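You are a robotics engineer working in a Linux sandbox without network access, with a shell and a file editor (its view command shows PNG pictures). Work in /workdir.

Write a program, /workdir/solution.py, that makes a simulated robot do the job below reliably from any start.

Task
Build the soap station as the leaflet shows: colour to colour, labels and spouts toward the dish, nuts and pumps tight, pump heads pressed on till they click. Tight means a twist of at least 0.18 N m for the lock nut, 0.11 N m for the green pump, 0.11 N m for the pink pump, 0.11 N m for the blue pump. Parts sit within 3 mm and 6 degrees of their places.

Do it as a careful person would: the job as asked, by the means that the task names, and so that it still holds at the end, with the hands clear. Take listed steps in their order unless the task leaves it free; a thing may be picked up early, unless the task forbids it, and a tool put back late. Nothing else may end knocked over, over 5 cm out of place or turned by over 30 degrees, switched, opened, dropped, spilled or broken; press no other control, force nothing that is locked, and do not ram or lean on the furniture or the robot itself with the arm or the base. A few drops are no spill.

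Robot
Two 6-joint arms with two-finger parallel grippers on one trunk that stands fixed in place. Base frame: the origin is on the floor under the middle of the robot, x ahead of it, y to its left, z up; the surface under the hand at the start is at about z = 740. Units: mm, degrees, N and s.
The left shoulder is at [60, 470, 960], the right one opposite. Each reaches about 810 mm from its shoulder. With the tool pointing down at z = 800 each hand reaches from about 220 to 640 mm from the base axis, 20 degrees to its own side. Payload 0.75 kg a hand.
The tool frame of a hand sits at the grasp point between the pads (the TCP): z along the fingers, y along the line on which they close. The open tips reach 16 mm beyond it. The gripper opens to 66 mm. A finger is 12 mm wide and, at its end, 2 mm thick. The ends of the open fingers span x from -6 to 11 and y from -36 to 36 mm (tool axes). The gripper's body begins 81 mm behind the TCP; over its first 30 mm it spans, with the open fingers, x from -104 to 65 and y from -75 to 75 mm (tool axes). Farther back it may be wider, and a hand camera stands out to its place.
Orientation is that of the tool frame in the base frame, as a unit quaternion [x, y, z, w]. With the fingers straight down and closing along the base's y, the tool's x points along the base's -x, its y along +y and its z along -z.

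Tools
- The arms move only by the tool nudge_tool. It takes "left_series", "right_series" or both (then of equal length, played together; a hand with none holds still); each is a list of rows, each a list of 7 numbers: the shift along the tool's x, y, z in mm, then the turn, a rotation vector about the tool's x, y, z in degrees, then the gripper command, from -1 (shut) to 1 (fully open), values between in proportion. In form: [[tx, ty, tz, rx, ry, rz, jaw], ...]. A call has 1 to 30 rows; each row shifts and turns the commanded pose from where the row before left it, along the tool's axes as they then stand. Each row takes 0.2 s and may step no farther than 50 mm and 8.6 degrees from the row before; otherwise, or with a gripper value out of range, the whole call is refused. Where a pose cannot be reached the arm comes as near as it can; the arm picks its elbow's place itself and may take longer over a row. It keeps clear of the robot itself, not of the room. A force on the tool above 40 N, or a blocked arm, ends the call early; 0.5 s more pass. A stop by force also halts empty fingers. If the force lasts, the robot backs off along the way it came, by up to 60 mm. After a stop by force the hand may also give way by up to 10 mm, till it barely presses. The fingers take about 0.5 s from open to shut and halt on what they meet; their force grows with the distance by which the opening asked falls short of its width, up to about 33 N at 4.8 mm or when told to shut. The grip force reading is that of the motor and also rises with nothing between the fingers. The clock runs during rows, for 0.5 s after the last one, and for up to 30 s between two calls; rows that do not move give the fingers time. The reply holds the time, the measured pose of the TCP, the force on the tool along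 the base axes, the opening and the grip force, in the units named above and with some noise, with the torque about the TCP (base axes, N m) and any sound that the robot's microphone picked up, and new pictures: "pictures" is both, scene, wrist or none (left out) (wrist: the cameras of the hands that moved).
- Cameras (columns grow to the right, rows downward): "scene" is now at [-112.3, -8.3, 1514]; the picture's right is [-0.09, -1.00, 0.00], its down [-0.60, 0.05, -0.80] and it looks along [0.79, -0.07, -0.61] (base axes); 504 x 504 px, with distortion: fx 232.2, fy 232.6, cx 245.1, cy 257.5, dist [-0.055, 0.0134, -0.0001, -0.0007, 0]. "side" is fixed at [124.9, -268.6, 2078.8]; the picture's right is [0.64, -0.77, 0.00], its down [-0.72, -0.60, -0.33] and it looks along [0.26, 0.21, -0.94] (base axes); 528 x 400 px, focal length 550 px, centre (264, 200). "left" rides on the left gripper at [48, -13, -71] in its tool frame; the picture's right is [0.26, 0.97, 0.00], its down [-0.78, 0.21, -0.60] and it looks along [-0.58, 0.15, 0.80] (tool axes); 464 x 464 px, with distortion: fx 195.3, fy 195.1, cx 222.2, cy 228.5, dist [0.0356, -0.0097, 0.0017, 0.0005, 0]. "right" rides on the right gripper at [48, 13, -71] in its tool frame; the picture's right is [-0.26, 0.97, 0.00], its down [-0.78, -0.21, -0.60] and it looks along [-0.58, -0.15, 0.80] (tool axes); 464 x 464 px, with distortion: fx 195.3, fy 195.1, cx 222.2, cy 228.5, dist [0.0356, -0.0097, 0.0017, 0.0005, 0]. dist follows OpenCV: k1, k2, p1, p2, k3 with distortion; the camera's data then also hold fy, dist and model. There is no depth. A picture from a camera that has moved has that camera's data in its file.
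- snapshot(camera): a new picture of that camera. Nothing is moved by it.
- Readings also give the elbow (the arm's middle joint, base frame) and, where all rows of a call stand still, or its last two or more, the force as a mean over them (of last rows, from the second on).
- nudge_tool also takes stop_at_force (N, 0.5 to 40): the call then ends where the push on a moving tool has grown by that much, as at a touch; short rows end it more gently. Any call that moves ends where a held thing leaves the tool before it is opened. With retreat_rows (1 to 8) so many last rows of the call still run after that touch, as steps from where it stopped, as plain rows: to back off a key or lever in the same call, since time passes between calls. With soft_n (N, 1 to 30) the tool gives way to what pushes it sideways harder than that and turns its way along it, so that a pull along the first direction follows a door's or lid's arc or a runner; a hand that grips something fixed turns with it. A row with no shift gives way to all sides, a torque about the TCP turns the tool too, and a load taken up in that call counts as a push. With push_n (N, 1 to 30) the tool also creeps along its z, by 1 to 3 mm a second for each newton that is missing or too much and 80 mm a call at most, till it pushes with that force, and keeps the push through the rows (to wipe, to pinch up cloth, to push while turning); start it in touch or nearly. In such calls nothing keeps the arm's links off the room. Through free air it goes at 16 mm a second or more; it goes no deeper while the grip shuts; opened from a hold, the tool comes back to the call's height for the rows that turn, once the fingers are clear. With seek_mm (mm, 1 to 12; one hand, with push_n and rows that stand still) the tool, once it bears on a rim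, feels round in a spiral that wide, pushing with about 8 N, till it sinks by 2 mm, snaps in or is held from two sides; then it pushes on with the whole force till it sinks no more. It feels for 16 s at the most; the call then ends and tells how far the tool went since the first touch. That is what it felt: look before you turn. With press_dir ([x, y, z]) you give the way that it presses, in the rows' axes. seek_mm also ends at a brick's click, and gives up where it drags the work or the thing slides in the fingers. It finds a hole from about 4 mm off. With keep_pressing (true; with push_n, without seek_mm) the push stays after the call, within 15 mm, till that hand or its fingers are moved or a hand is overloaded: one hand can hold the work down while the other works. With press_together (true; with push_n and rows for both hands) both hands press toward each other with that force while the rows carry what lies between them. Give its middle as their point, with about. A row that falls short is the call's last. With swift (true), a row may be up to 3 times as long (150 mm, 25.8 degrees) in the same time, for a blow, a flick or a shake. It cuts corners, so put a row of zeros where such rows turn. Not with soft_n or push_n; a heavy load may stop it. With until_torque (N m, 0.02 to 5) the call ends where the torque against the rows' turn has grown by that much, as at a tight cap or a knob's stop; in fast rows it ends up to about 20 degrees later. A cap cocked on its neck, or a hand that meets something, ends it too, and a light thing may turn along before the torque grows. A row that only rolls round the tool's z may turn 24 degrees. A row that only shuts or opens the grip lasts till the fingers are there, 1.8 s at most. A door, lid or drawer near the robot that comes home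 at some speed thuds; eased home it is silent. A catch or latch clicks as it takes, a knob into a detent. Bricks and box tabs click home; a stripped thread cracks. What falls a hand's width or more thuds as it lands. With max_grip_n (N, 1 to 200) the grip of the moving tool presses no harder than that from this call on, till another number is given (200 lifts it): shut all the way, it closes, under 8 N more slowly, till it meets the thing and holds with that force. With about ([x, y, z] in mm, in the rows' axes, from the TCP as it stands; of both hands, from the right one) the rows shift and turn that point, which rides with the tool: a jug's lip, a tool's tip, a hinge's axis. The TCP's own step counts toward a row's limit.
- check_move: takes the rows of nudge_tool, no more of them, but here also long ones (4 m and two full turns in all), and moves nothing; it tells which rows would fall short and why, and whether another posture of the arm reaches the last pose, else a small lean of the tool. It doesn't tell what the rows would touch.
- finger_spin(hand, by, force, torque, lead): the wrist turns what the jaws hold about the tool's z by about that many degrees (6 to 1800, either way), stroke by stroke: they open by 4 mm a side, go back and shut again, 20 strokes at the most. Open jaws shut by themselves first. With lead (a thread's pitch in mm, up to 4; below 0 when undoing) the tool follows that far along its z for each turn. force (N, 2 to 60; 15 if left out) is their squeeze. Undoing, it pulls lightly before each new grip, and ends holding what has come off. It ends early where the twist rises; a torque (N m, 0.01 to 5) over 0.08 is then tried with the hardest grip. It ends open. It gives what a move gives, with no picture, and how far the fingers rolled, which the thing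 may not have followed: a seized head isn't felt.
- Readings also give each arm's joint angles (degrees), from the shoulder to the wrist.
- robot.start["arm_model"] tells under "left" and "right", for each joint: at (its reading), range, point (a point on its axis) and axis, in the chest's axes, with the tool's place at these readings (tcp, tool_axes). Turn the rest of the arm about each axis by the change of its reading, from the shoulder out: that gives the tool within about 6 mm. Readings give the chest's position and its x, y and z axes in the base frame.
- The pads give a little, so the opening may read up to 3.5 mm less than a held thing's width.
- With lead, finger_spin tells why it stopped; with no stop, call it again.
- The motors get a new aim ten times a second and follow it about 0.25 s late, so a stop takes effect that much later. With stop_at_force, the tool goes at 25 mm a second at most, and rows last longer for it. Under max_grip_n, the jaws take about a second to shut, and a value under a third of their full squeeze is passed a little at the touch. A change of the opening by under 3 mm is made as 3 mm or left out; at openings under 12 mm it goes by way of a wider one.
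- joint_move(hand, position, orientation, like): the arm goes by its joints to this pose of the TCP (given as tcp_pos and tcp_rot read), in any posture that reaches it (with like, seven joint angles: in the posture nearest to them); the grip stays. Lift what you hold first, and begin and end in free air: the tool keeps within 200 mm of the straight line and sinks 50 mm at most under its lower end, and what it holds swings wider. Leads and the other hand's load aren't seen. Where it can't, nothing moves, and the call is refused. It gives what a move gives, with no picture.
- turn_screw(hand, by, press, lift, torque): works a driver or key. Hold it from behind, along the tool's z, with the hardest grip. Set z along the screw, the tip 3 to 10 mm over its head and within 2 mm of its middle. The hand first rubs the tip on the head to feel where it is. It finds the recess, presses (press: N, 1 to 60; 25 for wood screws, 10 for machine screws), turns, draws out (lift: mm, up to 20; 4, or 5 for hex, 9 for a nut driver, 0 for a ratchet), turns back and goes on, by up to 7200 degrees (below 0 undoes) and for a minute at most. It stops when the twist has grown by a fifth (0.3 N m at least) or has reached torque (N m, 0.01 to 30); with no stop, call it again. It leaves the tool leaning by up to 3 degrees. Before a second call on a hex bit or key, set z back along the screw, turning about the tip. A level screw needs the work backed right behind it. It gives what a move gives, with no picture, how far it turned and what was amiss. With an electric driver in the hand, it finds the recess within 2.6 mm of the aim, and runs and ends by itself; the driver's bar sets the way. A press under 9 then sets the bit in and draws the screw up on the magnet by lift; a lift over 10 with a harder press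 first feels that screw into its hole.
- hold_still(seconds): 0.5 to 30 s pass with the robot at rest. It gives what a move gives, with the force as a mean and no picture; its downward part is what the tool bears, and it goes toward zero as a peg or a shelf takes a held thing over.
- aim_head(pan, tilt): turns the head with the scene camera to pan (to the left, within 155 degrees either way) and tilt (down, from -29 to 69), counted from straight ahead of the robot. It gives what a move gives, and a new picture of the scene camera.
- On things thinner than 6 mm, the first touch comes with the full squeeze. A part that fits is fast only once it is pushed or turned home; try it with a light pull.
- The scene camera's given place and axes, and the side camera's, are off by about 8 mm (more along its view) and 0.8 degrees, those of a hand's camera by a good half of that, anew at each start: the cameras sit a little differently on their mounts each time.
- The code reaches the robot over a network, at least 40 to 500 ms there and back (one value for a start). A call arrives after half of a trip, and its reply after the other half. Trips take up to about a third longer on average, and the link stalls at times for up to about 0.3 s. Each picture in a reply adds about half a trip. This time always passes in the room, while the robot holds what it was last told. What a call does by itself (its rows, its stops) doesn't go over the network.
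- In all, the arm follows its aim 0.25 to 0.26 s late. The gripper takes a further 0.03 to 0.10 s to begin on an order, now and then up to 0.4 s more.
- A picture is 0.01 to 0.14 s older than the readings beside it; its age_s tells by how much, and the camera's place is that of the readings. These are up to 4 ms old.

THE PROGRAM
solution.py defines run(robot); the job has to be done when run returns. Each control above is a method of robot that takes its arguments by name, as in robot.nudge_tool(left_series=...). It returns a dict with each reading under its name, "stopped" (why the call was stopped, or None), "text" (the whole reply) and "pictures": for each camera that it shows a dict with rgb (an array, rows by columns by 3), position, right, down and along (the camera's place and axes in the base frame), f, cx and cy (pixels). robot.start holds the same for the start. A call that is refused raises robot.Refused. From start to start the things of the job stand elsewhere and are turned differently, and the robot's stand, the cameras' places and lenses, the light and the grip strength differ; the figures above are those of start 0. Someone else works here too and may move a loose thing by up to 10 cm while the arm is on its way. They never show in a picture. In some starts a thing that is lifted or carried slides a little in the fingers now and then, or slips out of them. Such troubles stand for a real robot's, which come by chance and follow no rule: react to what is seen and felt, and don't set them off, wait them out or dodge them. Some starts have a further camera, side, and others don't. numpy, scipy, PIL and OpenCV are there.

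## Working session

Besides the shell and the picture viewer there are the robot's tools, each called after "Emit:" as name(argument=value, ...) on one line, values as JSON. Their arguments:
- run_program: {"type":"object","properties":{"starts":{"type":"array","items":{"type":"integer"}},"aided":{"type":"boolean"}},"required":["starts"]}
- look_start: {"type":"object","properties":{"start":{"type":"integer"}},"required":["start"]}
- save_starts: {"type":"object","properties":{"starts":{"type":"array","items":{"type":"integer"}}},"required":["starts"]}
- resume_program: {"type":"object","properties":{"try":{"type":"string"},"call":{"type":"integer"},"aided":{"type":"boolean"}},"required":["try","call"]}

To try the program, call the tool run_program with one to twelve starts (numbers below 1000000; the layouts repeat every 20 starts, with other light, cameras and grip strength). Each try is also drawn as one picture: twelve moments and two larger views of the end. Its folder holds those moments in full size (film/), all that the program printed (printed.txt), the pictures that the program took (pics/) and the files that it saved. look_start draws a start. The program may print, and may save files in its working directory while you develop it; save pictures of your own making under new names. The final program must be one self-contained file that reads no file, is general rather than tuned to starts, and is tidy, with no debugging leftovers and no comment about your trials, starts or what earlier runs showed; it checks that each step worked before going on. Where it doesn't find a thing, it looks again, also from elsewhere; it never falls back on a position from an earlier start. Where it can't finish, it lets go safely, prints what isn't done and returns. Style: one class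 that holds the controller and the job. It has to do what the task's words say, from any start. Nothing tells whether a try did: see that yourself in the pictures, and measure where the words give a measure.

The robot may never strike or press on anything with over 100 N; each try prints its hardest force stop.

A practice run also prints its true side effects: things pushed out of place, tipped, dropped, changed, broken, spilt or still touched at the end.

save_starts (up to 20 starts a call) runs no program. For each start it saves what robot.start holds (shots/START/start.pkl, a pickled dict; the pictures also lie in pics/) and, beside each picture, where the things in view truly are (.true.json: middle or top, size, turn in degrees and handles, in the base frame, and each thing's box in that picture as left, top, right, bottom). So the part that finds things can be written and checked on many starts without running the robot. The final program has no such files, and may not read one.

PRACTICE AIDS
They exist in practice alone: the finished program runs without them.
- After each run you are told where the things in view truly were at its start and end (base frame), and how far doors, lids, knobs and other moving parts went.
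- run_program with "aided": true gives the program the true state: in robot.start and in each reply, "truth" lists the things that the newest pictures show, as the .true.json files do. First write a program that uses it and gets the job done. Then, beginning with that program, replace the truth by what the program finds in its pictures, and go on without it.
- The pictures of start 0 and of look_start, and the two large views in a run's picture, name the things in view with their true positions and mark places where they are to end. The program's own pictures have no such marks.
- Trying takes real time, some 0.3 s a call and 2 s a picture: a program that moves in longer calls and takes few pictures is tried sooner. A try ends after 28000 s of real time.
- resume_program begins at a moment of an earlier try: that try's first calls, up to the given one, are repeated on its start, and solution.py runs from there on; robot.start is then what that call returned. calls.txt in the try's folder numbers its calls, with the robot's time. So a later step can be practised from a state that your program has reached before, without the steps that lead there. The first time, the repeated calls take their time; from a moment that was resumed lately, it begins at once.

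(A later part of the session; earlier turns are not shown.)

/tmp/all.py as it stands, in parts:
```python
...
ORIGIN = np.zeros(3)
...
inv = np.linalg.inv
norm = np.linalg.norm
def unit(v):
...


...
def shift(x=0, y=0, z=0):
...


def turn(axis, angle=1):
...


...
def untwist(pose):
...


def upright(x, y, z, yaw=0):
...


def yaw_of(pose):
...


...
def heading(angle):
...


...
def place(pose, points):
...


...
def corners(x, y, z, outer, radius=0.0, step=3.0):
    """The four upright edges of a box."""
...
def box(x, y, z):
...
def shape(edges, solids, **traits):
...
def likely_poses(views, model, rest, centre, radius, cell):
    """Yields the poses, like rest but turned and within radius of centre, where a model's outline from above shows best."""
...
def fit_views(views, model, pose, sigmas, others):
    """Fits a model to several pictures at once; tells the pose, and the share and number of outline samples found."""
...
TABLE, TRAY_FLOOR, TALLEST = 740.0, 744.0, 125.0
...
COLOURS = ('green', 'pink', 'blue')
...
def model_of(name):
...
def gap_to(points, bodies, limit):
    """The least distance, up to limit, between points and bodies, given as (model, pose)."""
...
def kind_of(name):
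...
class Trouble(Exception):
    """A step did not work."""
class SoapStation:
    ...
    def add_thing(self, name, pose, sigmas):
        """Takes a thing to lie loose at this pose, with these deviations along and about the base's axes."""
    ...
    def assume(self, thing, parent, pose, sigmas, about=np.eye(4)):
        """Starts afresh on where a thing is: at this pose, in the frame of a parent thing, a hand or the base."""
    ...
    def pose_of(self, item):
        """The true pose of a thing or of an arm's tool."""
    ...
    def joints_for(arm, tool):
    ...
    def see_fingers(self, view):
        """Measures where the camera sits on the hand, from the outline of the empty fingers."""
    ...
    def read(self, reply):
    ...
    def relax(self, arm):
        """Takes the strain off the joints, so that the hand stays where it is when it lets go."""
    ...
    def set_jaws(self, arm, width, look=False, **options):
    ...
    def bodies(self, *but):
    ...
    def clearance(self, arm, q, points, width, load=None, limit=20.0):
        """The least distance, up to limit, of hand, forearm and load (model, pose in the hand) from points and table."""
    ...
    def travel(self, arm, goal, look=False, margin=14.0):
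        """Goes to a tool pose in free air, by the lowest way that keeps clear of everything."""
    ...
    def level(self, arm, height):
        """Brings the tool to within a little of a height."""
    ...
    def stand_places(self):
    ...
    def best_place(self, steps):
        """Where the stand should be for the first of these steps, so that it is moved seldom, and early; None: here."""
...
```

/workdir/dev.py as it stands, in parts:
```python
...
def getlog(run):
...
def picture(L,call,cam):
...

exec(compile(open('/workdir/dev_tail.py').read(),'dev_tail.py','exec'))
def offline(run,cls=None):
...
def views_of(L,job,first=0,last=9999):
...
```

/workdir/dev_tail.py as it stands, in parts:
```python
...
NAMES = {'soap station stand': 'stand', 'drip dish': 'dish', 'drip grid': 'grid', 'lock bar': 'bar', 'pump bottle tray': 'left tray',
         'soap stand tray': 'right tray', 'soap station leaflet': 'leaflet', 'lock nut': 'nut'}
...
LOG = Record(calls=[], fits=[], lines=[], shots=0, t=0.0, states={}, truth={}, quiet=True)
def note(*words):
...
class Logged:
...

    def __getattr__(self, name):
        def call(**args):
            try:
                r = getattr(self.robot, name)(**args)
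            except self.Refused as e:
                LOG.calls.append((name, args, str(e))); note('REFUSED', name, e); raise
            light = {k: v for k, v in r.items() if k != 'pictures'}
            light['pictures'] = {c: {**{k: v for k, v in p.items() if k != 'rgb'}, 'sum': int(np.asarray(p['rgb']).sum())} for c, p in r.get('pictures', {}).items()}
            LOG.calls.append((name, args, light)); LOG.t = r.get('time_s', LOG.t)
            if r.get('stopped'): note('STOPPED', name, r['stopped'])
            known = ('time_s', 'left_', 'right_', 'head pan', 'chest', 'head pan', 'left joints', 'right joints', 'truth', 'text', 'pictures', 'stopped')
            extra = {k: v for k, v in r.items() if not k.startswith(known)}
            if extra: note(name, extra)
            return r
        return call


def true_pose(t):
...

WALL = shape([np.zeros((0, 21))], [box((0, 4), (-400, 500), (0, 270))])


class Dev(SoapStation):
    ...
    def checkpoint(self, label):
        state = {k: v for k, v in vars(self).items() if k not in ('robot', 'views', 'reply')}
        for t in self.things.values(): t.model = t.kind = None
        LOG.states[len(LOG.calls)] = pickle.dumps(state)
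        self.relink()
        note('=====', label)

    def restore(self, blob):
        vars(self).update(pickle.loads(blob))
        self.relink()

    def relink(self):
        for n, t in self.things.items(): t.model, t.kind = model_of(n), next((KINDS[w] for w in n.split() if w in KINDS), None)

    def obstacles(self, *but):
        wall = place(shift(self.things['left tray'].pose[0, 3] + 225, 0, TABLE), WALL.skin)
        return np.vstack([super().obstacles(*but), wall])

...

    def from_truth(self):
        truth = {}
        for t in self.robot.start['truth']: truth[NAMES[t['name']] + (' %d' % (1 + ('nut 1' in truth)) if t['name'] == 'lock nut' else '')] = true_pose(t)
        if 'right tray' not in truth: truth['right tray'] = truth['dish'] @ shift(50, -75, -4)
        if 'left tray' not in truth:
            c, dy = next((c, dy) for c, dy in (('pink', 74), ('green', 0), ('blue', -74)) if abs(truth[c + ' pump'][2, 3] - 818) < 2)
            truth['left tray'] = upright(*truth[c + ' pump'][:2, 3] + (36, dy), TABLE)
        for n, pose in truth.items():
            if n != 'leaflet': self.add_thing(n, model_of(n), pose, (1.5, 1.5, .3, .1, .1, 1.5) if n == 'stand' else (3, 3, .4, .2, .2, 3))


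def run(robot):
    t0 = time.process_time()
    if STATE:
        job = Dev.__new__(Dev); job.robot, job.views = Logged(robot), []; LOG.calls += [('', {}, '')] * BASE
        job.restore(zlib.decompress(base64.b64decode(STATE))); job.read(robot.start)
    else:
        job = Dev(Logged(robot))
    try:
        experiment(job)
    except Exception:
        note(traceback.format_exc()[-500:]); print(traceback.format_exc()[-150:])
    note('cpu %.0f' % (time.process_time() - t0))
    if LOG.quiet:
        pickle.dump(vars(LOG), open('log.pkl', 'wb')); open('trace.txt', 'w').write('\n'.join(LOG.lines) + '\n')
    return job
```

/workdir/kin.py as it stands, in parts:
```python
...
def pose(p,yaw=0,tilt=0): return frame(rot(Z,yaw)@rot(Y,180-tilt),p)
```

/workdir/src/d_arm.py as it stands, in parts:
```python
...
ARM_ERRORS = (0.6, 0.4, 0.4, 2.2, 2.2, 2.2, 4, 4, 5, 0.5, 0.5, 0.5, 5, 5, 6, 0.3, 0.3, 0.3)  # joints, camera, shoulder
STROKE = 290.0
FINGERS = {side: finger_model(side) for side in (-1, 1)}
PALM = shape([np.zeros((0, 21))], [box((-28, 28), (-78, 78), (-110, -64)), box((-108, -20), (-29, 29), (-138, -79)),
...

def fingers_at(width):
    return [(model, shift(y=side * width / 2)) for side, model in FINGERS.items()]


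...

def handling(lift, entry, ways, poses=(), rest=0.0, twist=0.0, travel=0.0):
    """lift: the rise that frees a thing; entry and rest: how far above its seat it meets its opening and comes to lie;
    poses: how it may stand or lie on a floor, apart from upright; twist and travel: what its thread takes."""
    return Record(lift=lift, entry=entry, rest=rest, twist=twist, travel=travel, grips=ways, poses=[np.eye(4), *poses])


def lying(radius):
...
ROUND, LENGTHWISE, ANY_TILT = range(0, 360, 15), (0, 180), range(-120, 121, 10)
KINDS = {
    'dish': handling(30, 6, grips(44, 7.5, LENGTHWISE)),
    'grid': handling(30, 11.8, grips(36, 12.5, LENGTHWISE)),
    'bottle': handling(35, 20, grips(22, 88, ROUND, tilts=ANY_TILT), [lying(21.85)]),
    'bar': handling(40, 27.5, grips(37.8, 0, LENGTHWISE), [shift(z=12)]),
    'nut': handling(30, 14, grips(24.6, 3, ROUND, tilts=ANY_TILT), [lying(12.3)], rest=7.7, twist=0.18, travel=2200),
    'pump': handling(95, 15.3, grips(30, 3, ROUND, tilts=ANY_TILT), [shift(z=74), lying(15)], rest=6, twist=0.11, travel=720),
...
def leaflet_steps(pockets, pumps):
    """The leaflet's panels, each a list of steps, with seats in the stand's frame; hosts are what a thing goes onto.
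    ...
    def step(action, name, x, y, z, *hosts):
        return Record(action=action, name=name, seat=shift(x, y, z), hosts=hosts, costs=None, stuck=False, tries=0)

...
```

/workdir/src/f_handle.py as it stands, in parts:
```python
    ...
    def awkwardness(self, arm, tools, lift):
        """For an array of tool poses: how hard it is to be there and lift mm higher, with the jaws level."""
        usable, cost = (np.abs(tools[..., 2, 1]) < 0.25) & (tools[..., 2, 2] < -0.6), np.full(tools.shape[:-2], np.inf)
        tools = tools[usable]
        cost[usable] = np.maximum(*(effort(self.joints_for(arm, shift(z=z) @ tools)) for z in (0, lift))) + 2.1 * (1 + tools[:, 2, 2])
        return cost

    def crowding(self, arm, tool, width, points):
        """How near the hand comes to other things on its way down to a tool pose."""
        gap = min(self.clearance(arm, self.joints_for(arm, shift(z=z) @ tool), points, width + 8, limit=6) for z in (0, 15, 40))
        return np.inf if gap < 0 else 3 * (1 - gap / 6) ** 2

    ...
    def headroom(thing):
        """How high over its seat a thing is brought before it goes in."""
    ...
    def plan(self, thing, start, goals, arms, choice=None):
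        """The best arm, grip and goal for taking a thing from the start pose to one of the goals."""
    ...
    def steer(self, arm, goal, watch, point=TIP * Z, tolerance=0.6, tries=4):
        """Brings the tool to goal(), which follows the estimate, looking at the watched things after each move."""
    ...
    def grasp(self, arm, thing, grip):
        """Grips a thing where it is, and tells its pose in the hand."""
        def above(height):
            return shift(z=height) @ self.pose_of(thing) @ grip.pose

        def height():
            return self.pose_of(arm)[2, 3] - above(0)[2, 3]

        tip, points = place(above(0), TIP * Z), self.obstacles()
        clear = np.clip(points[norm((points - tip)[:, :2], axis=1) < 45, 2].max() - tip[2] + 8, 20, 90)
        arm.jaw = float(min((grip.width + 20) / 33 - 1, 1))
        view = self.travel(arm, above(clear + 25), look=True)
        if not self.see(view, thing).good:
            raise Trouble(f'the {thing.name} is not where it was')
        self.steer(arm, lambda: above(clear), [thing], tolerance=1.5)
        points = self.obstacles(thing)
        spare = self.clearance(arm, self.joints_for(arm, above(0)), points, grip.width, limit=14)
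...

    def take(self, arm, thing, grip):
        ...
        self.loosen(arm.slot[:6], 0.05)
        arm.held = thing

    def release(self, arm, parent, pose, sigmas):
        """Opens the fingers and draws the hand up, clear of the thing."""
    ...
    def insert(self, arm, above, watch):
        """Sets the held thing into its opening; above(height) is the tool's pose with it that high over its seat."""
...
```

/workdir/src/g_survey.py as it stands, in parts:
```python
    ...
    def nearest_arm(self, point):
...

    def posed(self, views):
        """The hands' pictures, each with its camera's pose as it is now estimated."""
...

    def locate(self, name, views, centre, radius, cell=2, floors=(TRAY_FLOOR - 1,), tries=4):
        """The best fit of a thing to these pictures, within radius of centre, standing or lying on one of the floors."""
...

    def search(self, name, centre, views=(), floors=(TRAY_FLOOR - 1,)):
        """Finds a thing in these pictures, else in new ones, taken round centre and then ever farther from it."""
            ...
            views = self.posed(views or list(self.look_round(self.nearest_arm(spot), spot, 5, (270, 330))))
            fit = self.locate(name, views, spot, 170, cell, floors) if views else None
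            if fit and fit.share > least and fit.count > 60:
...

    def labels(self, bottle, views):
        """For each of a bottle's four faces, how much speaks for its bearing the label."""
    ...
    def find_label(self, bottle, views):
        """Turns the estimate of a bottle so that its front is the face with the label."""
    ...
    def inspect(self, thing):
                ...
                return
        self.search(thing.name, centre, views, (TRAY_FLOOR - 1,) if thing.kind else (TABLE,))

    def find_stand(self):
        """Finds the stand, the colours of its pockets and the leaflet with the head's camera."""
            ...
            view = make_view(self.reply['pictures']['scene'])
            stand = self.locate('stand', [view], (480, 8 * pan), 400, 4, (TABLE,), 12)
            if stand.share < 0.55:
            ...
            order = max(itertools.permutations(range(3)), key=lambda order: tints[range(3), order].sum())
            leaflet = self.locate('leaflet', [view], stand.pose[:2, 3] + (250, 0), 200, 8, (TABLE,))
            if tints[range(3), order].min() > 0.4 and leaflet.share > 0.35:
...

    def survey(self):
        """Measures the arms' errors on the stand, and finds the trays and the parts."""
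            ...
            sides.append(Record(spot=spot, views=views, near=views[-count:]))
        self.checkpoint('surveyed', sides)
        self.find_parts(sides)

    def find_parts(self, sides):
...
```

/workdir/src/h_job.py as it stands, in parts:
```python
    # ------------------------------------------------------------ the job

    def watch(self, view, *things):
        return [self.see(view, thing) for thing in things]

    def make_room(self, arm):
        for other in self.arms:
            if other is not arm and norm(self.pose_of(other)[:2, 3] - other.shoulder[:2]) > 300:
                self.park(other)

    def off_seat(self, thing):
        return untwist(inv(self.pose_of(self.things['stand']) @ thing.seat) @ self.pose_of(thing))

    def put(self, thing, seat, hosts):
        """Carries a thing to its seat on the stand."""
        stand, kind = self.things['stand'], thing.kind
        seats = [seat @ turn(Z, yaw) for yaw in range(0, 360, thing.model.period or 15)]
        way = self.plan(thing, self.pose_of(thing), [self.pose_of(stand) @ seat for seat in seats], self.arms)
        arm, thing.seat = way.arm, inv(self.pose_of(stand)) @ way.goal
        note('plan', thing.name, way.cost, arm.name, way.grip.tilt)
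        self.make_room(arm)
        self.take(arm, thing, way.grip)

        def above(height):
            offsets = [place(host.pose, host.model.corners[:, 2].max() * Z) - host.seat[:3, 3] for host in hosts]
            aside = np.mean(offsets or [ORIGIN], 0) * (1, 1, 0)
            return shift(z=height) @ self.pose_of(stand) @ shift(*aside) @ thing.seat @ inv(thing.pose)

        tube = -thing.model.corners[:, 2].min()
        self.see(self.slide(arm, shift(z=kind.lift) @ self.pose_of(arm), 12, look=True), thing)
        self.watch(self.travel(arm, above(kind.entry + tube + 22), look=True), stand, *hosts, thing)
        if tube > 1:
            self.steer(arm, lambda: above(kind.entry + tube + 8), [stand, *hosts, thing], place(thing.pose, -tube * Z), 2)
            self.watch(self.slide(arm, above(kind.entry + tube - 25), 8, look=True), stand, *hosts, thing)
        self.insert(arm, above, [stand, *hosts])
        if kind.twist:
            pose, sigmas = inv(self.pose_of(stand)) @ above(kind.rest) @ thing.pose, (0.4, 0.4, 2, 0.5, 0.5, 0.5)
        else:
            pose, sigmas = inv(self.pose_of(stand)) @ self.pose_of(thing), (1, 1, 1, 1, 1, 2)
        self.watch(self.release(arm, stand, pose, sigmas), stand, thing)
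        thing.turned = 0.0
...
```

View /workdir/v/a.png

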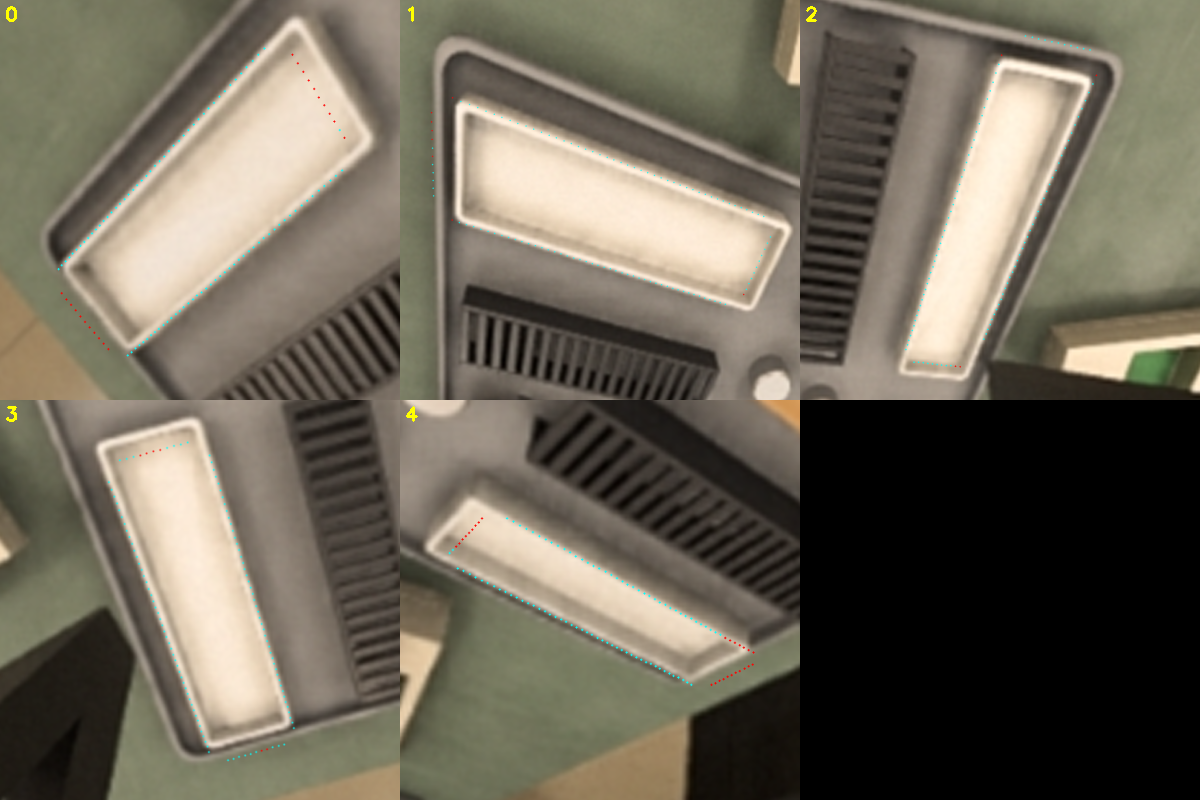

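```bash
cd /workdir && python - <<'EOF'
p='src/g_survey.py'; s=open(p).read()
a=s.index('    def locate('); b=s.index('    def search(')
s=s[:a]+'''    def floor_at(self, point):
        inside = any((np.abs(place(inv(tray.pose), point)[:2]) < (130, 110)).all() for tray in self.trays)
        return TRAY_FLOOR if inside else TABLE

    def locate(self, name, views, centre, radius, cell=2, tries=4):
        """The best fit of a thing to these pictures, within radius of centre."""
        model, kind, fits = model_of(name), kind_of(name), []
        others = self.bodies(self.things.get(name), *(arm.held for arm in self.arms))
        solids = [body for body in others if kind and all(body[0] is not tray.model for tray in self.trays)]

        def attempt(seed, rest):
            fits.append(fit_views(views, model, seed, (1.5 * cell, 1.5 * cell, 2, 0.5, 0.5, 4), others))
            fits[-1].rest, fits[-1].score = rest, fits[-1].share * min(fits[-1].count * cell / 120, 1)

        for rest in kind.poses if kind else [np.eye(4)]:
            seeds = likely_poses(views, model, shift(z=TRAY_FLOOR if kind else TABLE) @ rest, centre, radius, cell)
            for seed in itertools.islice((seed for seed in seeds if gap_to(place(seed, model.skin[::3]), solids, 0) > -4), tries):
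                attempt(seed, rest)
        if not fits:
            return Record(share=0.0, count=0)
        best = max(fits, key=lambda fit: fit.score)
        for along in (-9, -4.5, 4.5, 9) if model.size > 60 else ():
            attempt(best.pose @ shift(along), best.rest)
        best = max(fits, key=lambda fit: fit.score)
        note('locate', name, 'share %.2f n %d' % (best.share, best.count), untwist(best.pose))
        leaning = fit_views(views, model, best.pose, (3, 3, 4, 6, 6, 4), others)
        if kind and leaning.share > best.share + 0.06:
            return Record(**vars(leaning), sigmas=(2, 2, 2, 2, 2, 2))
        flat = upright(*best.pose[:2, 3], self.floor_at(best.pose[:3, 3]) if kind else TABLE, yaw_of(best.pose @ inv(best.rest)))
        return Record(pose=flat @ best.rest, share=best.share, count=best.count, sigmas=(2.5, 2.5, 0.5, 0.3, 0.3, 2))

'''+s[b:]
s=s.replace("def search(self, name, centre, views=(), floors=(TRAY_FLOOR - 1,)):","def search(self, name, centre, views=()):").replace("170, cell, floors)","170, cell)")
s=s.replace(", views, (TRAY_FLOOR - 1,) if thing.kind else (TABLE,))",", views)").replace("400, 4, (TABLE,), 12)","400, 4, 12)").replace(", (TABLE,))",")")
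open(p,'w').write(s)
EOF
cat >> t28.py <<'EOF'
    print('   z',' '.join('%s %.1f'%(l.split('locate ')[1].split(' share')[0][-9:],float(l.split('[')[1].split()[2])) for l in LOG.lines[-24:] if 'locate' in l and 'leaf' not in l and 'pink' not in l and 'blue' not in l))
EOF
python t28.py | grep -v BAD | cut -c1-260
```

```text
101 {'green': -57.0, 'pink': 0.0, 'blue': 57.0} cpu 23.5 []
   z ttle tray 739.1 ttle tray 741.5 ttle tray 739.1 en bottle 744.1 reen head 743.7 reen pump 818.4 arts tray 736.8 bar 755.8 dish 745.5 grid 744.0 nut 1 743.7 nut 2 743.8
102 {'green': -57.0, 'pink': 0.0, 'blue': 57.0} cpu 23.0 []
   z ttle tray 739.0 ttle tray 739.4 ttle tray 739.0 en bottle 744.4 reen head 744.3 reen pump 818.5 arts tray 735.7 bar 755.9 dish 745.2 grid 744.1 nut 1 743.9 nut 2 743.9
103 {'green': -57.0, 'pink': 0.0, 'blue': 57.0} cpu 23.5 [('bar', array([ 2.8,  0.5, 11.9]), 0)]
   z ttle tray 737.1 ttle tray 742.0 ttle tray 737.1 en bottle 744.8 reen head 744.1 reen pump 818.7 arts tray 734.5 bar 755.8 dish 745.3 grid 744.2 nut 1 743.8 nut 2 743.8
106 {'green': -57.0, 'pink': 0.0, 'blue': 57.0} cpu 24.1 []
   z ttle tray 737.5 ttle tray 741.8 ttle tray 737.5 en bottle 743.7 reen head 743.1 reen pump 817.6 arts tray 735.5 bar 755.4 dish 745.0 grid 743.9 nut 1 742.9 nut 2 742.9
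108 {'green': -57.0, 'pink': 0.0, 'blue': 57.0} cpu 23.3 [('bottle tray', array([-4.1, -4.5,  0.9]), 0), ('green bottle', array([-5.5, -1.3,  0.6]), -1), ('pink bottle', array([-6.5, -3.3,  1. ]), 0), ('blue bottle', array([-6.4, -2.7,  0.7]), 0), ('green head
   z ttle tray 737.0 ttle tray 736.6 ttle tray 737.0 en bottle 744.9 reen head 743.0 reen pump 817.8 arts tray 735.4 bar 755.1 dish 745.4 grid 743.6 nut 1 743.9 nut 2 743.7
110 {'green': -57.0, 'pink': 0.0, 'blue': 57.0} cpu 24.0 []
   z ttle tray 737.6 ttle tray 739.1 ttle tray 737.6 en bottle 744.0 reen head 743.8 reen pump 817.8 arts tray 735.4 bar 755.6 dish 744.9 grid 743.7 nut 1 743.7 nut 2 743.7
111 {'green': -57.0, 'pink': 0.0, 'blue': 57.0} cpu 21.7 [('bar', array([-0.1, -1.4, 12. ]), 0)]
   z ttle tray 738.1 ttle tray 742.1 ttle tray 738.1 en bottle 744.3 reen head 743.6 reen pump 759.1 arts tray 737.2 bar 755.1 dish 745.3 grid 743.9 nut 1 743.4 nut 2 743.5
113 {'green': -57.0, 'pink': 0.0, 'blue': 57.0} cpu 23.2 [('bar', array([ 0.7,  0.8, 11.9]), 0)]
   z ttle tray 738.1 ttle tray 740.2 ttle tray 738.1 en bottle 744.1 reen head 743.7 reen pump 817.9 arts tray 735.0 bar 756.1 dish 745.6 grid 744.2 nut 1 743.2 nut 2 743.6
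116 {'green': -57.0, 'pink': 0.0, 'blue': 57.0} cpu 23.1 []
   z ttle tray 738.7 ttle tray 740.3 ttle tray 738.7 en bottle 744.3 reen head 744.2 reen pump 818.6 arts tray 734.5 bar 756.0 dish 745.5 grid 744.0 nut 1 743.5 nut 2 743.5
119 {'green': -57.0, 'pink': 0.0, 'blue': 57.0} cpu 24.1 [('bar', array([ 1.4, -0.6, 11.8]), 0)]
   z ttle tray 739.0 ttle tray 739.6 ttle tray 739.0 en bottle 744.2 reen head 744.6 reen pump 758.9 arts tray 736.2 bar 756.0 dish 745.4 grid 744.4 nut 1 743.8 nut 2 743.8
```

```bash
cd /workdir && python - <<'EOF'
def sub(p,a,b,n=1):
    s=open(p).read(); assert s.count(a)>=1,(p,a); s=s.replace(a,b) if n==0 else s.replace(a,b,n); open(p,'w').write(s)
p='src/g_survey.py'
sub(p,'''            fits.append(fit_views(views, model, seed, (1.5 * cell, 1.5 * cell, 2, 0.5, 0.5, 4), others))
            fits[-1].rest, fits[-1].score = rest, fits[-1].share * min(fits[-1].count * cell / 120, 1)
''','''            fit = fit_views(views, model, seed, (1.5 * cell, 1.5 * cell, 2, 0.5, 0.5, 4), others)
            rise = fit.pose[2, 3] - rest[2, 3] - floor
            fits.append(Record(**vars(fit), rest=rest, score=fit.share * min(fit.count * cell / 120, 1) - 0.004 * abs(rise)))
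''')
sub(p,"        model, kind, fits = model_of(name), kind_of(name), []\n","        model, kind, fits = model_of(name), kind_of(name), []\n        floor = TRAY_FLOOR if kind else TABLE\n")
sub(p,"shift(z=TRAY_FLOOR if kind else TABLE) @ rest","shift(z=floor) @ rest")
sub(p,"        self.checkpoint('surveyed', sides)\n","")
p='src/d_arm.py'
sub(p,"def handling(lift, entry, ways, poses=(), rest","def handling(lift, entry, ways, poses=(UPRIGHT,), rest")
sub(p,"on a floor, apart from upright;","on a floor;")
sub(p,"poses=[np.eye(4), *poses])","poses=poses)")
sub(p,"STROKE = 290.0\n","STROKE, UPRIGHT = 290.0, np.eye(4)\n")
sub(p,"[lying(21.85)]","[UPRIGHT, lying(21.85)]"); sub(p,"LENGTHWISE), [shift(z=12)]","LENGTHWISE), [UPRIGHT, shift(z=12)]"); sub(p,"[lying(12.3)]","[UPRIGHT, lying(12.3)]")
sub(p,"def fingers_at(width):",'''def withdrawn(tool, height):
    """A tool pose moved back from a grip: upward, as nearly as the plane between the fingers allows."""
    return shift(*height * unit(Z - tool[:3, 1] * tool[2, 1])) @ tool


def fingers_at(width):''')
p='src/f_handle.py'
sub(p,"(np.abs(tools[..., 2, 1]) < 0.25)","(np.abs(tools[..., 2, 1]) < 0.6)")
sub(p,"+ 2.1 * (1 + tools[:, 2, 2])\n","\n        cost[usable] += 2.1 * (1 + tools[:, 2, 2]) + 3 * tools[:, 2, 1] ** 2\n")
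sub(p,"for z in (0, lift))) \n","for z in (0, lift)))\n")
sub(p,", with the jaws level.",".")
sub(p,"self.joints_for(arm, shift(z=z) @ tool), points, width + 8, limit=6) for z in (0, 15, 40))","self.joints_for(arm, withdrawn(tool, z)), points, width + 8, limit=6) for z in (0, 15, 40, 70))")
sub(p,"return shift(z=height) @ self.pose_of(thing) @ grip.pose","return withdrawn(self.pose_of(thing) @ grip.pose, height)")
sub(p,'''        self.steer(arm, lambda: above(clear), [thing], tolerance=1.5)
''','''        if not self.steer(arm, lambda: above(clear), [thing], tolerance=1.5)[0].good:
            raise Trouble(f'the {thing.name} has moved')
''')
sub(p,'''        arm.held = thing

''','''        arm.held, arm.span = thing, arm.width
        self.see(self.lift(arm), thing)

    def lift(self, arm):
        """Raises the held thing from its place, first drawing it out from under whatever lies over it."""
        thing, tool = arm.held, self.pose_of(arm)
        points, load = self.obstacles(thing), (thing.model, thing.pose)

        def room(aside):
            way = [aside * share + 8 * Z for share in (0.3, 0.6, 1)] + [aside + z * Z for z in range(25, 100, 15)]
            gaps = [self.clearance(arm, self.joints_for(arm, shift(*move) @ tool), points, arm.width, load, 8) for move in way]
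            return min(gaps) + np.mean(gaps) - norm(aside) / 100

        if self.pose_of(thing)[2, 2] < 0.7:
            aside = max([ORIGIN] + [heading(yaw) * far for far in (35, 70) for yaw in range(0, 360, 30)], key=room)
            note('lift', aside, room(aside))
            self.slide(arm, shift(z=10) @ tool, 6)
            tool = shift(*aside) @ tool
            self.slide(arm, shift(z=10) @ tool, 10)
        return self.slide(arm, shift(z=thing.kind.lift) @ tool, 12, look=True)

''')
open('src/h_job.py','w').write('''    # ------------------------------------------------------------ the job

    def off_seat(self, thing):
        return untwist(inv(self.pose_of(self.things['stand']) @ thing.seat) @ self.pose_of(thing))

    def sits(self, thing):
        """Whether a thing lies in its place on the stand, or ready to be screwed or pressed down there."""
        off = self.off_seat(thing)
        turned = abs(off[5]) if thing.model.period else 0
        return norm(off[:2]) < 4 and off[2] < thing.kind.rest + 4.5 and norm(off[3:5]) < 6 and turned < 5

    def free_spots(self, thing):
        """Poses in the trays in which a thing can rest with room round it."""
        points, spots = self.obstacles(thing), []
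        rests = [rest for rest in thing.kind.poses if abs(place(rest, thing.model.corners)[:, 2].min()) < 1.5]
        for tray, rest, _ in itertools.product(self.trays, rests, range(250)):
            x, y, yaw = self.rng.uniform((-110, -90, 0), (110, 90, 360))
            spot = tray.pose @ upright(x, y, TRAY_FLOOR - TABLE, yaw) @ rest
            if min(gap_to(points, [(thing.model, shift(z=z) @ spot)], 14) for z in (0, 35, 70)) >= 14:
                spots.append(spot)
        return np.array(spots)

    def relay(self, thing, goals, arms, choice):
        """Sets a thing down in a tray, where it can be taken in a way that suits one of the goals."""
        kind, start, spots = thing.kind, self.pose_of(thing), self.free_spots(thing)
        first, second = (np.array([grip.pose for grip in ways]) for ways in (choice, kind.grips))
        there = [self.awkwardness(arm, start @ first, 30) + self.awkwardness(arm, spots[:, None] @ first, 30) for arm in arms]
        onward = [self.awkwardness(arm, spots[:, None] @ second, kind.lift) + np.minimum(
            self.awkwardness(arm, np.array(goals)[:, None] @ second, self.headroom(thing)).min(0),
            [15 + grip.tilt ** 2 / 400 for grip in kind.grips]) for arm in self.arms]
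        ways = [self.plan(thing, start, [spots[k]], arms, choice) for k in np.argsort(np.min(there, (0, 2)) + np.min(onward, (0, 2)))[:8]]
        ways = [way for way in ways if way.cost < np.inf]
        if not ways:
            raise Trouble(f'the {thing.name} cannot be taken')
        way = min(ways, key=lambda way: way.cost + min(self.plan(thing, way.goal, goals, self.arms).cost, 30))
        note('relay', thing.name, way.cost, way.arm.name, way.grip.tilt, untwist(way.goal))
        arm = self.fetch(thing, way)

        def above(height):
            return shift(z=height) @ way.goal @ inv(thing.pose)

        self.see(self.travel(arm, above(30), look=True), thing)
        self.slide(arm, above(8), 8)
        self.lower(arm, (self.pose_of(arm) - above(0))[2, 3], 4, 2)
        self.see(self.release(arm, None, way.goal, (3, 3, 3, 3, 3, 3)), thing)
        self.inspect(thing)

    def fetch(self, thing, way):
        if not way.arm.held:
            self.make_room(way.arm)
            self.take(way.arm, thing, way.grip)
        return way.arm

    def put(self, step):
        """Carries a thing to its seat on the stand, or else prepares for that."""
        stand, thing = self.things['stand'], self.things[step.name]
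        goals = [self.pose_of(stand) @ step.seat @ turn(Z, yaw) for yaw in range(0, 360, thing.model.period or 15)]
        arms, choice = self.arms, thing.kind.grips
        if thing.parent is not None:
            arms, choice = [thing.parent], [Record(pose=inv(thing.pose), width=thing.parent.width, tilt=0, cost=0)]
        way = self.plan(thing, self.pose_of(thing), goals, arms, choice)
        if way.cost < np.inf:
            note('plan', thing.name, way.cost, way.arm.name, way.grip.tilt)
            thing.seat = inv(self.pose_of(stand)) @ way.goal
            self.seat(self.fetch(thing, way), [self.things[name] for name in step.hosts])
        elif step.stuck or thing.parent is not None or thing.pose[2, 2] < 0.7:
            self.relay(thing, goals, arms, choice)
            step.stuck, step.costs = False, None
        else:
            step.stuck = True

    def seat(self, arm, hosts):
        """Brings the held thing over its seat, lowers it in and lets go."""
        stand, thing, kind = self.things['stand'], arm.held, arm.held.kind

        def above(height):
            offsets = [place(host.pose, host.model.corners[:, 2].max() * Z) - host.seat[:3, 3] for host in hosts]
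            aside = np.mean(offsets or [ORIGIN], 0) * (1, 1, 0)
            return shift(z=height) @ self.pose_of(stand) @ shift(*aside) @ thing.seat @ inv(thing.pose)

        tube = -thing.model.corners[:, 2].min()
        if not self.watch(self.travel(arm, above(kind.entry + tube + 22), look=True), stand, *hosts, thing)[0].good and arm.doubt:
            raise Trouble('the stand is not where it was')
        if tube > 1:
            self.steer(arm, lambda: above(kind.entry + tube + 8), [stand, *hosts, thing], place(thing.pose, -tube * Z), 2)
            self.watch(self.slide(arm, above(kind.entry + tube - 25), 8, look=True), stand, *hosts, thing)
        self.insert(arm, above, [stand, *hosts])
        if kind.twist:
            pose, sigmas = inv(self.pose_of(stand)) @ above(kind.rest) @ thing.pose, (0.4, 0.4, 2, 0.5, 0.5, 0.5)
        else:
            pose, sigmas = inv(self.pose_of(stand)) @ self.pose_of(thing), (1, 1, 1, 1, 1, 2)
        fit = self.watch(self.release(arm, stand, pose, sigmas), stand, thing)[1]
        note('left', self.off_seat(thing))
        if not (fit.good and self.sits(thing)):
            self.confirm(thing)

    def confirm(self, thing):
        """Looks again at a thing on the stand; if it is not in its place, it counts as loose."""
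        self.inspect(thing)
        note('confirm', thing.name, self.off_seat(thing) if thing.parent else 'lost')
        if thing.parent is not None and not self.sits(thing) and not thing.twist and not thing.clicked:
            self.add_thing(thing.name, self.pose_of(thing), (1, 1, 1, 1, 1, 2))

    def done(self, step):
        thing = self.things[step.name]
        return thing.parent is self.things['stand'] and {
            'put': True, 'screw': thing.twist > thing.kind.twist + 0.06, 'press': thing.clicked}[step.action]

    def pending(self):
        return [step for panel in self.panels for step in panel if not self.done(step)]

    def advance(self):
        """Works on the first step that is not done, with the stand where the arms reach best."""
        steps = self.pending()
        step, thing = steps[0], self.things[steps[0].name]
        goal = None if any(arm.held for arm in self.arms) else self.best_place(steps)
        if goal is not None:
            self.drag_stand(goal)
        if step.action == 'put':
            self.put(step)
        elif step.action == 'screw':
            self.screw(thing)
        else:
            self.press(thing)

    def clear_hands(self):
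        """After a mishap: opens the fingers that carry nothing, and raises the hands."""
        for arm in self.arms:
            self.relax(arm)
            if arm.held and arm.width < arm.span - 5:
                self.add_thing(arm.held.name, self.pose_of(arm.held), np.ones(6))
                arm.held = None
            if not arm.held and arm.jaw == -1 and arm.width > 3:
                self.set_jaws(arm, arm.width + 12)
            if self.pose_of(arm)[2, 3] < 940:
                self.slide(arm, withdrawn(self.pose_of(arm), 50 + 45 * (arm.held is not None and arm.held.kind.lift > 50)), 10)

    def recover(self, step):
        """Finds out how things are after a step went wrong."""
        self.clear_hands()
        thing = self.things[step.name]
        self.inspect(self.things['stand'])
        if thing.parent is self.things['stand']:
            self.confirm(thing)
        elif thing.parent is None:
            self.inspect(thing)
            step.costs = None

    def review(self, panel):
        """Looks at what a panel of the leaflet has added, and takes up again what is amiss."""
        stand, things = self.things['stand'], [self.things[step.name] for step in panel if step.action == 'put']
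        centre, views, seen = place(self.pose_of(stand), (0, 0, 50)), [], 0
        for view in self.look_round(self.nearest_arm(centre), centre, 3, (230, 290)):
            seen += np.array([fit.good for fit in self.watch(view, stand, *things)[1:]])
            views.append(view)
        for thing, count in zip(things, seen):
            note('review', thing.name, count, self.off_seat(thing))
            if not (count and self.sits(thing)):
                self.confirm(thing)
            if thing.name.endswith('bottle') and self.labels(thing, views)[0] < -0.5:
                self.find_label(self.add_thing(thing.name, self.pose_of(thing), np.ones(6)), views)

    def assemble(self):
        for panel in self.panels:
            troubled, step = False, panel[0]
            while not all(step.checked for step in panel):
                step = step if troubled else next((step for step in panel if not self.done(step)), panel[-1])
                step.tries += 1
                if step.tries > 10:
                    raise Trouble(f'the {step.name} was tried too often')
                try:
                    if troubled:
                        self.recover(step)
                    elif not self.done(step):
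                        self.advance()
                    else:
                        self.review(panel)
                        for other in panel:
                            other.checked = self.done(other)
                    troubled = False
                    self.checkpoint(step.action + ' ' + step.name)
                except Trouble as trouble:
                    note('TROUBLE', trouble)
                    troubled = True

    def prepare(self):
        self.survey()
        pumps = sorted(COLOURS, key=lambda colour: self.things[colour + ' pump'].pose[2, 2] < 0.7)
        self.panels, self.places = leaflet_steps(self.pockets, pumps), self.stand_places()
        self.checkpoint('surveyed')
''')
sub('src/h_job.py'," and arm.doubt:",":")
sub('src/d_arm.py',"stuck=False, tries=0)","stuck=False, tries=0, checked=False)")
p='dev_tail.py'; s=open(p).read()
a=s.index('    def obstacles(self, *but):'); b=s.index('    def from_truth')
s=s[:a]+s[b:]
s=s.replace("t.model, t.kind = model_of(n), next((KINDS[w] for w in n.split() if w in KINDS), None)","t.model, t.kind = model_of(n), kind_of(n)")
s=s.replace("WALL = shape([np.zeros((0, 21))], [box((0, 4), (-400, 500), (0, 270))])\n","")
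a=s.index('    def from_truth'); b=s.index('def run(robot)')
s=s[:a]+'\n'+s[b:]
s=s.replace("        note('=====', label)\n","""        note('=====', label)
        if hasattr(self.robot, 'truth'):
            T = self.robot.truth; st = next((true_pose(t) for t in T.values() if NAMES[t['name']] == 'stand'), None)
            for t in T.values():
                if st is not None and label.split(' ', 1)[-1].rstrip(' 12') == NAMES[t['name']]: note('  truth', t['name'], untwist(inv(st) @ true_pose(t)).round(1)[[0, 1, 2, 5]])
""")
s=s.replace("            if r.get('stopped'): note(","            if r.get('pictures') and r.get('truth'): self.truth = {i: t for i, t in enumerate(r['truth'])}\n            if r.get('stopped'): note(")
s=s.replace("    def __getattr__(self, name):\n","    def __getattr__(self, name):\n        if name == 'truth': raise AttributeError(name)\n")
open(p,'w').write(s)
EOF
cat > t30.py <<'EOF'
from dev import *
import sys
class Off(Dev):
    def look_round(self,*a,**k): note('LOOK ROUND'); return []
    def make_room(self,a): pass
def offl(n):
    L=getlog(f'024_start{n}')
    reply=dict(L.calls[2][2]); reply['pictures']={'scene':picture(L,3,'scene')}
    job=Off(Record(start=L.start,aim_head=lambda **k:reply)); stand=job.find_stand(); V=[]
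    for v in views_of(L,job):
        job.see_fingers(v); job.see(v,stand,.6); V.append(v)
    job.survey=lambda: job.find_parts([Record(spot=stand.pose[:3,3]+(0,275*s,22),views=W,near=W[6:]) for s,W in ((1,V[:11]),(-1,V[11:]))])
    job.checkpoint=lambda l:None; job.prepare(); del job.survey, job.checkpoint; job.checkpoint('x'); return LOG.states[0]
if __name__=='__main__':
    pickle.dump({n:offl(n) for n in [101,102,103,106,108,110,111,113,116,119]},open('/tmp/states.pkl','wb'))
EOF
python t30.py
cat > t31.py <<'EOF'
from t30 import *
ST=pickle.load(open('/tmp/states.pkl','rb'))
class Dry(Off):
    """teleports things instead of moving"""
    def drag_stand(self,goal): note('drag to',untwist(goal)[[0,1,5]]); self.things['stand'].pose=goal
    def fetch(self,thing,way):
        arm=way.arm; arm.q=self.joints_for(arm,self.pose_of(thing)@way.grip.pose); arm.width=way.grip.width
        tool=self.pose_of(arm); note('   tool z',tool[:3,2],'y',tool[:3,1],'q',arm.q.round(0))
        self.assume(thing,arm,inv(way.grip.pose),np.ones(6)); arm.held=thing; self.lift(arm); return arm
    def slide(self,arm,goal,*a,**k): arm.q=self.joints_for(arm,goal)
    def follow(self,arm,path,*a,**k): arm.q=path[-1]
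    def see(self,*a): pass
    def inspect(self,*a): pass
    def lower(self,*a): pass
    def release(self,arm,parent,pose,sig): self.assume(arm.held,parent,pose,sig); arm.held=None
    def seat(self,arm,hosts):
        t=arm.held; self.travel(arm,shift(z=self.headroom(t))@self.pose_of(self.things['stand'])@t.seat@inv(t.pose)); self.release(arm,self.things['stand'],t.seat,np.ones(6))
    def screw(self,t): t.twist=1
    def press(self,t): t.clicked=True
for n in map(int,sys.argv[1:]):
    job=Dry.__new__(Dry); job.robot=None; job.restore(ST[n]); LOG.lines=[]; t0=time.process_time()
    for k in range(30):
        if not job.pending(): break
        try: job.advance()
        except Trouble as e: note('TROUBLE',e); break
    print(n,'cpu %.0f'%(time.process_time()-t0),'left',len(job.pending()))
    L=[l[11:] for l in LOG.lines]
    for i,l in enumerate(L):
        if l.startswith('   tool'): continue
        if l.startswith('plan') and float(l.split()[-3])<4 and not (i+2<len(L) and L[i+2].startswith('lift')): continue
        print('  ',l[:110], L[i+1] if l.startswith(('plan','relay')) else '')
EOF
python t31.py 101 102 106 111 116 119
```

```text
101 cpu 23 left 0
   drag to [357.36  23.65  90.  ] 
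   relay blue pump 1.3965774082486684 left 70 [480.42 385.37 759.   -38.68  83.84  38.68]    tool z [ 0.02 -0.55 -0.84] y [-0.86  0.41 -0.29] q [ 14.  45. 100. -39.  52. -15.]
   lift [60.62 35.    0.  ] 14.73696522496007 
   plan blue pump 2.0061987854358927 left 50    tool z [-0.42 -0.49 -0.77] y [-0.76  0.65  0.  ] q [  3.  64.  62. -24.  85. -38.]
   lift [0. 0. 0.] 16.0 
   plan green head 4.6269055427297605 left 0    tool z [-0. -0. -1.] y [ 0.57 -0.82  0.  ] q [-38.  34. 113.   3.  34. 106.]
102 cpu 20 left 0
   drag to [408.66  73.5   90.  ] 
   drag to [408.66  73.5   90.  ] 
   relay dish 0.5856046624451394 right 0 [ 443.78 -108.15  744.     -0.     -0.   -177.86]    tool z [-0. -0. -1.] y [ 0.01 -1.    0.  ] q [  45.   59.   62.    2.   60. -137.]
   drag to [408.66  73.5   90.  ] 
   relay dish 0.28615175399856774 right 0 [ 480.57 -107.87  744.      0.      0.    172.03]    tool z [ 0. -0. -1.] y [-0.04  1.   -0.  ] q [42. 60. 59.  2. 62. 39.]
   plan grid 4.79965040563212 right 40    tool z [ 0.64  0.   -0.77] y [-0.01  1.   -0.  ] q [ 51.  44. 104. -79.  31. 122.]
   plan nut 2 5.207984022420836 right 50    tool z [ 0.56 -0.48 -0.67] y [0.71 0.7  0.08] q [ 48.  69.  55. -52.  68. 121.]
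   plan blue pump 4.1974257193000994 left 50    tool z [ 0.11  0.74 -0.66] y [ 0.67 -0.55 -0.5 ] q [-30.  69.  55.  44.  80.  92.]
   lift [ 17.5  -30.31   0.  ] 15.65 Traceback (most recent call last):
  File "/workdir/t31.py", line 24, in <module>
    try: job.advance()
         ~~~~~~~~~~~^^
  File "/tmp/all.py", line 1760, in advance
    self.put(step)
    ~~~~~~~~^^^^^^
  File "/tmp/all.py", line 1707, in put
    self.relay(thing, goals, arms, choice)
    ~~~~~~~~~~^^^^^^^^^^^^^^^^^^^^^^^^^^^^
  File "/tmp/all.py", line 1667, in relay
    there = [self.awkwardness(arm, start @ first, 30) + self.awkwardness(arm, spots[:, None] @ first, 30) for arm in arms]
                                                                              ~~~~~~~~~~~~~~~^~~~~~~
ValueError: matmul: Input operand 1 has a mismatch in its core dimension 0, with gufunc signature (n?,k),(k,m?)->(n?,m?) (size 4 is different from 1)
```

```bash
cd /workdir && cat > t32.py <<'EOF'
import sys; sys.argv=['x']
exec(open('t31.py').read())
def why(job,arm,tool,width,thing):
    out=[]
    for z in (0,15,40,70):
        q=job.joints_for(arm,withdrawn(tool,z))
        g={n:job.clearance(arm,q,place(job.pose_of(t),t.model.skin),width+8,limit=6) for n,t in job.things.items() if t is not thing}
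        k=min(g,key=g.get); out.append('%s %.1f'%(k,g[k]))
    return out
for n in (102,106):
    job=Dry.__new__(Dry); job.robot=None; job.restore(ST[n]); T=job.things
    T['stand'].pose=job.best_place(job.pending()); st=job.pending()[0]; d=T['dish']
    print(untwist(T['stand'].pose),untwist(d.pose),untwist(T['parts tray'].pose),untwist(T['grid'].pose))
    for arm in job.arms:
      for g in d.kind.grips:
        for yaw in (0,180):
            goal=T['stand'].pose@st.seat@turn(Z,yaw)
            c=job.awkwardness(arm,(d.pose@g.pose)[None],30)+job.awkwardness(arm,(goal@g.pose)[None],26)
            if c<1.5: print(arm.name,g.tilt,yaw,c,why(job,arm,d.pose@g.pose,44,d),why(job,arm,goal@g.pose,44,d))
EOF
python t32.py
```

```text
[408.66  73.5  740.     0.     0.    90.  ] [422.14 -97.6  744.     0.     0.     0.31] [ 473.5  -169.5   740.      0.      0.      0.38] [ 422.37 -172.09  744.      0.      0.      0.35]
[395.57 117.34 740.     0.     0.    90.  ] [426.43 -52.45 744.     0.     0.    -0.06] [ 477.36 -125.66  740.      0.      0.     -0.13] [ 426.25 -127.48  744.      0.      0.     -0.08]
```

```bash
cd /workdir && sed -i 's/if c<1.5/if c<9/' t32.py && python t32.py
```

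```text
[408.66  73.5  740.     0.     0.    90.  ] [422.14 -97.6  744.     0.     0.     0.31] [ 473.5  -169.5   740.      0.      0.      0.38] [ 422.37 -172.09  744.      0.      0.      0.35]
right 30 0 [2.83] ['stand -16.9', 'stand -16.4', 'stand -1.1', 'leaflet 6.0'] ['stand 1.6', 'leaflet 6.0', 'leaflet 6.0', 'leaflet 6.0']
right 40 0 [2.01] ['stand -16.0', 'stand -15.9', 'stand -1.9', 'leaflet 6.0'] ['stand 2.2', 'stand 3.0', 'leaflet 6.0', 'leaflet 6.0']
right 50 0 [3.63] ['stand -10.2', 'stand -7.5', 'stand -0.9', 'leaflet 6.0'] ['stand -5.8', 'stand -4.0', 'stand 0.9', 'leaflet 6.0']
right -40 0 [2.06] ['stand -17.6', 'stand -15.9', 'stand -6.8', 'leaflet 6.0'] ['stand 1.7', 'stand 3.8', 'leaflet 6.0', 'leaflet 6.0']
right -30 0 [3.17] ['stand -18.2', 'stand -16.4', 'stand -5.3', 'leaflet 6.0'] ['stand 1.3', 'leaflet 6.0', 'leaflet 6.0', 'leaflet 6.0']
[395.57 117.34 740.     0.     0.    90.  ] [426.43 -52.45 744.     0.     0.    -0.06] [ 477.36 -125.66  740.      0.      0.     -0.13] [ 426.25 -127.48  744.      0.      0.     -0.08]
left 30 0 [6.81] ['stand -15.2', 'stand -14.9', 'stand -2.9', 'leaflet 6.0'] ['stand 1.6', 'leaflet 6.0', 'leaflet 6.0', 'leaflet 6.0']
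left 30 180 [3.43] ['stand -15.2', 'stand -14.9', 'stand -2.9', 'leaflet 6.0'] ['stand 1.6', 'leaflet 6.0', 'leaflet 6.0', 'leaflet 6.0']
left 40 180 [2.72] ['stand -19.8', 'stand -17.9', 'stand -12.5', 'leaflet 6.0'] ['stand 2.2', 'stand 3.0', 'leaflet 6.0', 'leaflet 6.0']
left 50 180 [3.93] ['stand -19.8', 'stand -17.9', 'stand -14.0', 'stand 4.7'] ['stand -5.8', 'stand -4.2', 'stand 0.9', 'leaflet 6.0']
left -40 180 [2.75] ['stand -19.8', 'stand -18.7', 'stand -16.6', 'stand 4.8'] ['stand 1.7', 'stand 3.9', 'leaflet 6.0', 'leaflet 6.0']
left -30 0 [6.74] ['stand -15.7', 'stand -15.5', 'stand -5.3', 'leaflet 6.0'] ['stand 1.3', 'leaflet 6.0', 'leaflet 6.0', 'leaflet 6.0']
left -30 180 [3.65] ['stand -15.7', 'stand -15.5', 'stand -5.3', 'leaflet 6.0'] ['stand 1.3', 'leaflet 6.0', 'leaflet 6.0', 'leaflet 6.0']
right 50 0 [3.94] ['stand -19.8', 'stand -17.9', 'stand -14.0', 'stand 4.7'] ['stand -5.8', 'stand -4.0', 'stand 0.9', 'leaflet 6.0']
```

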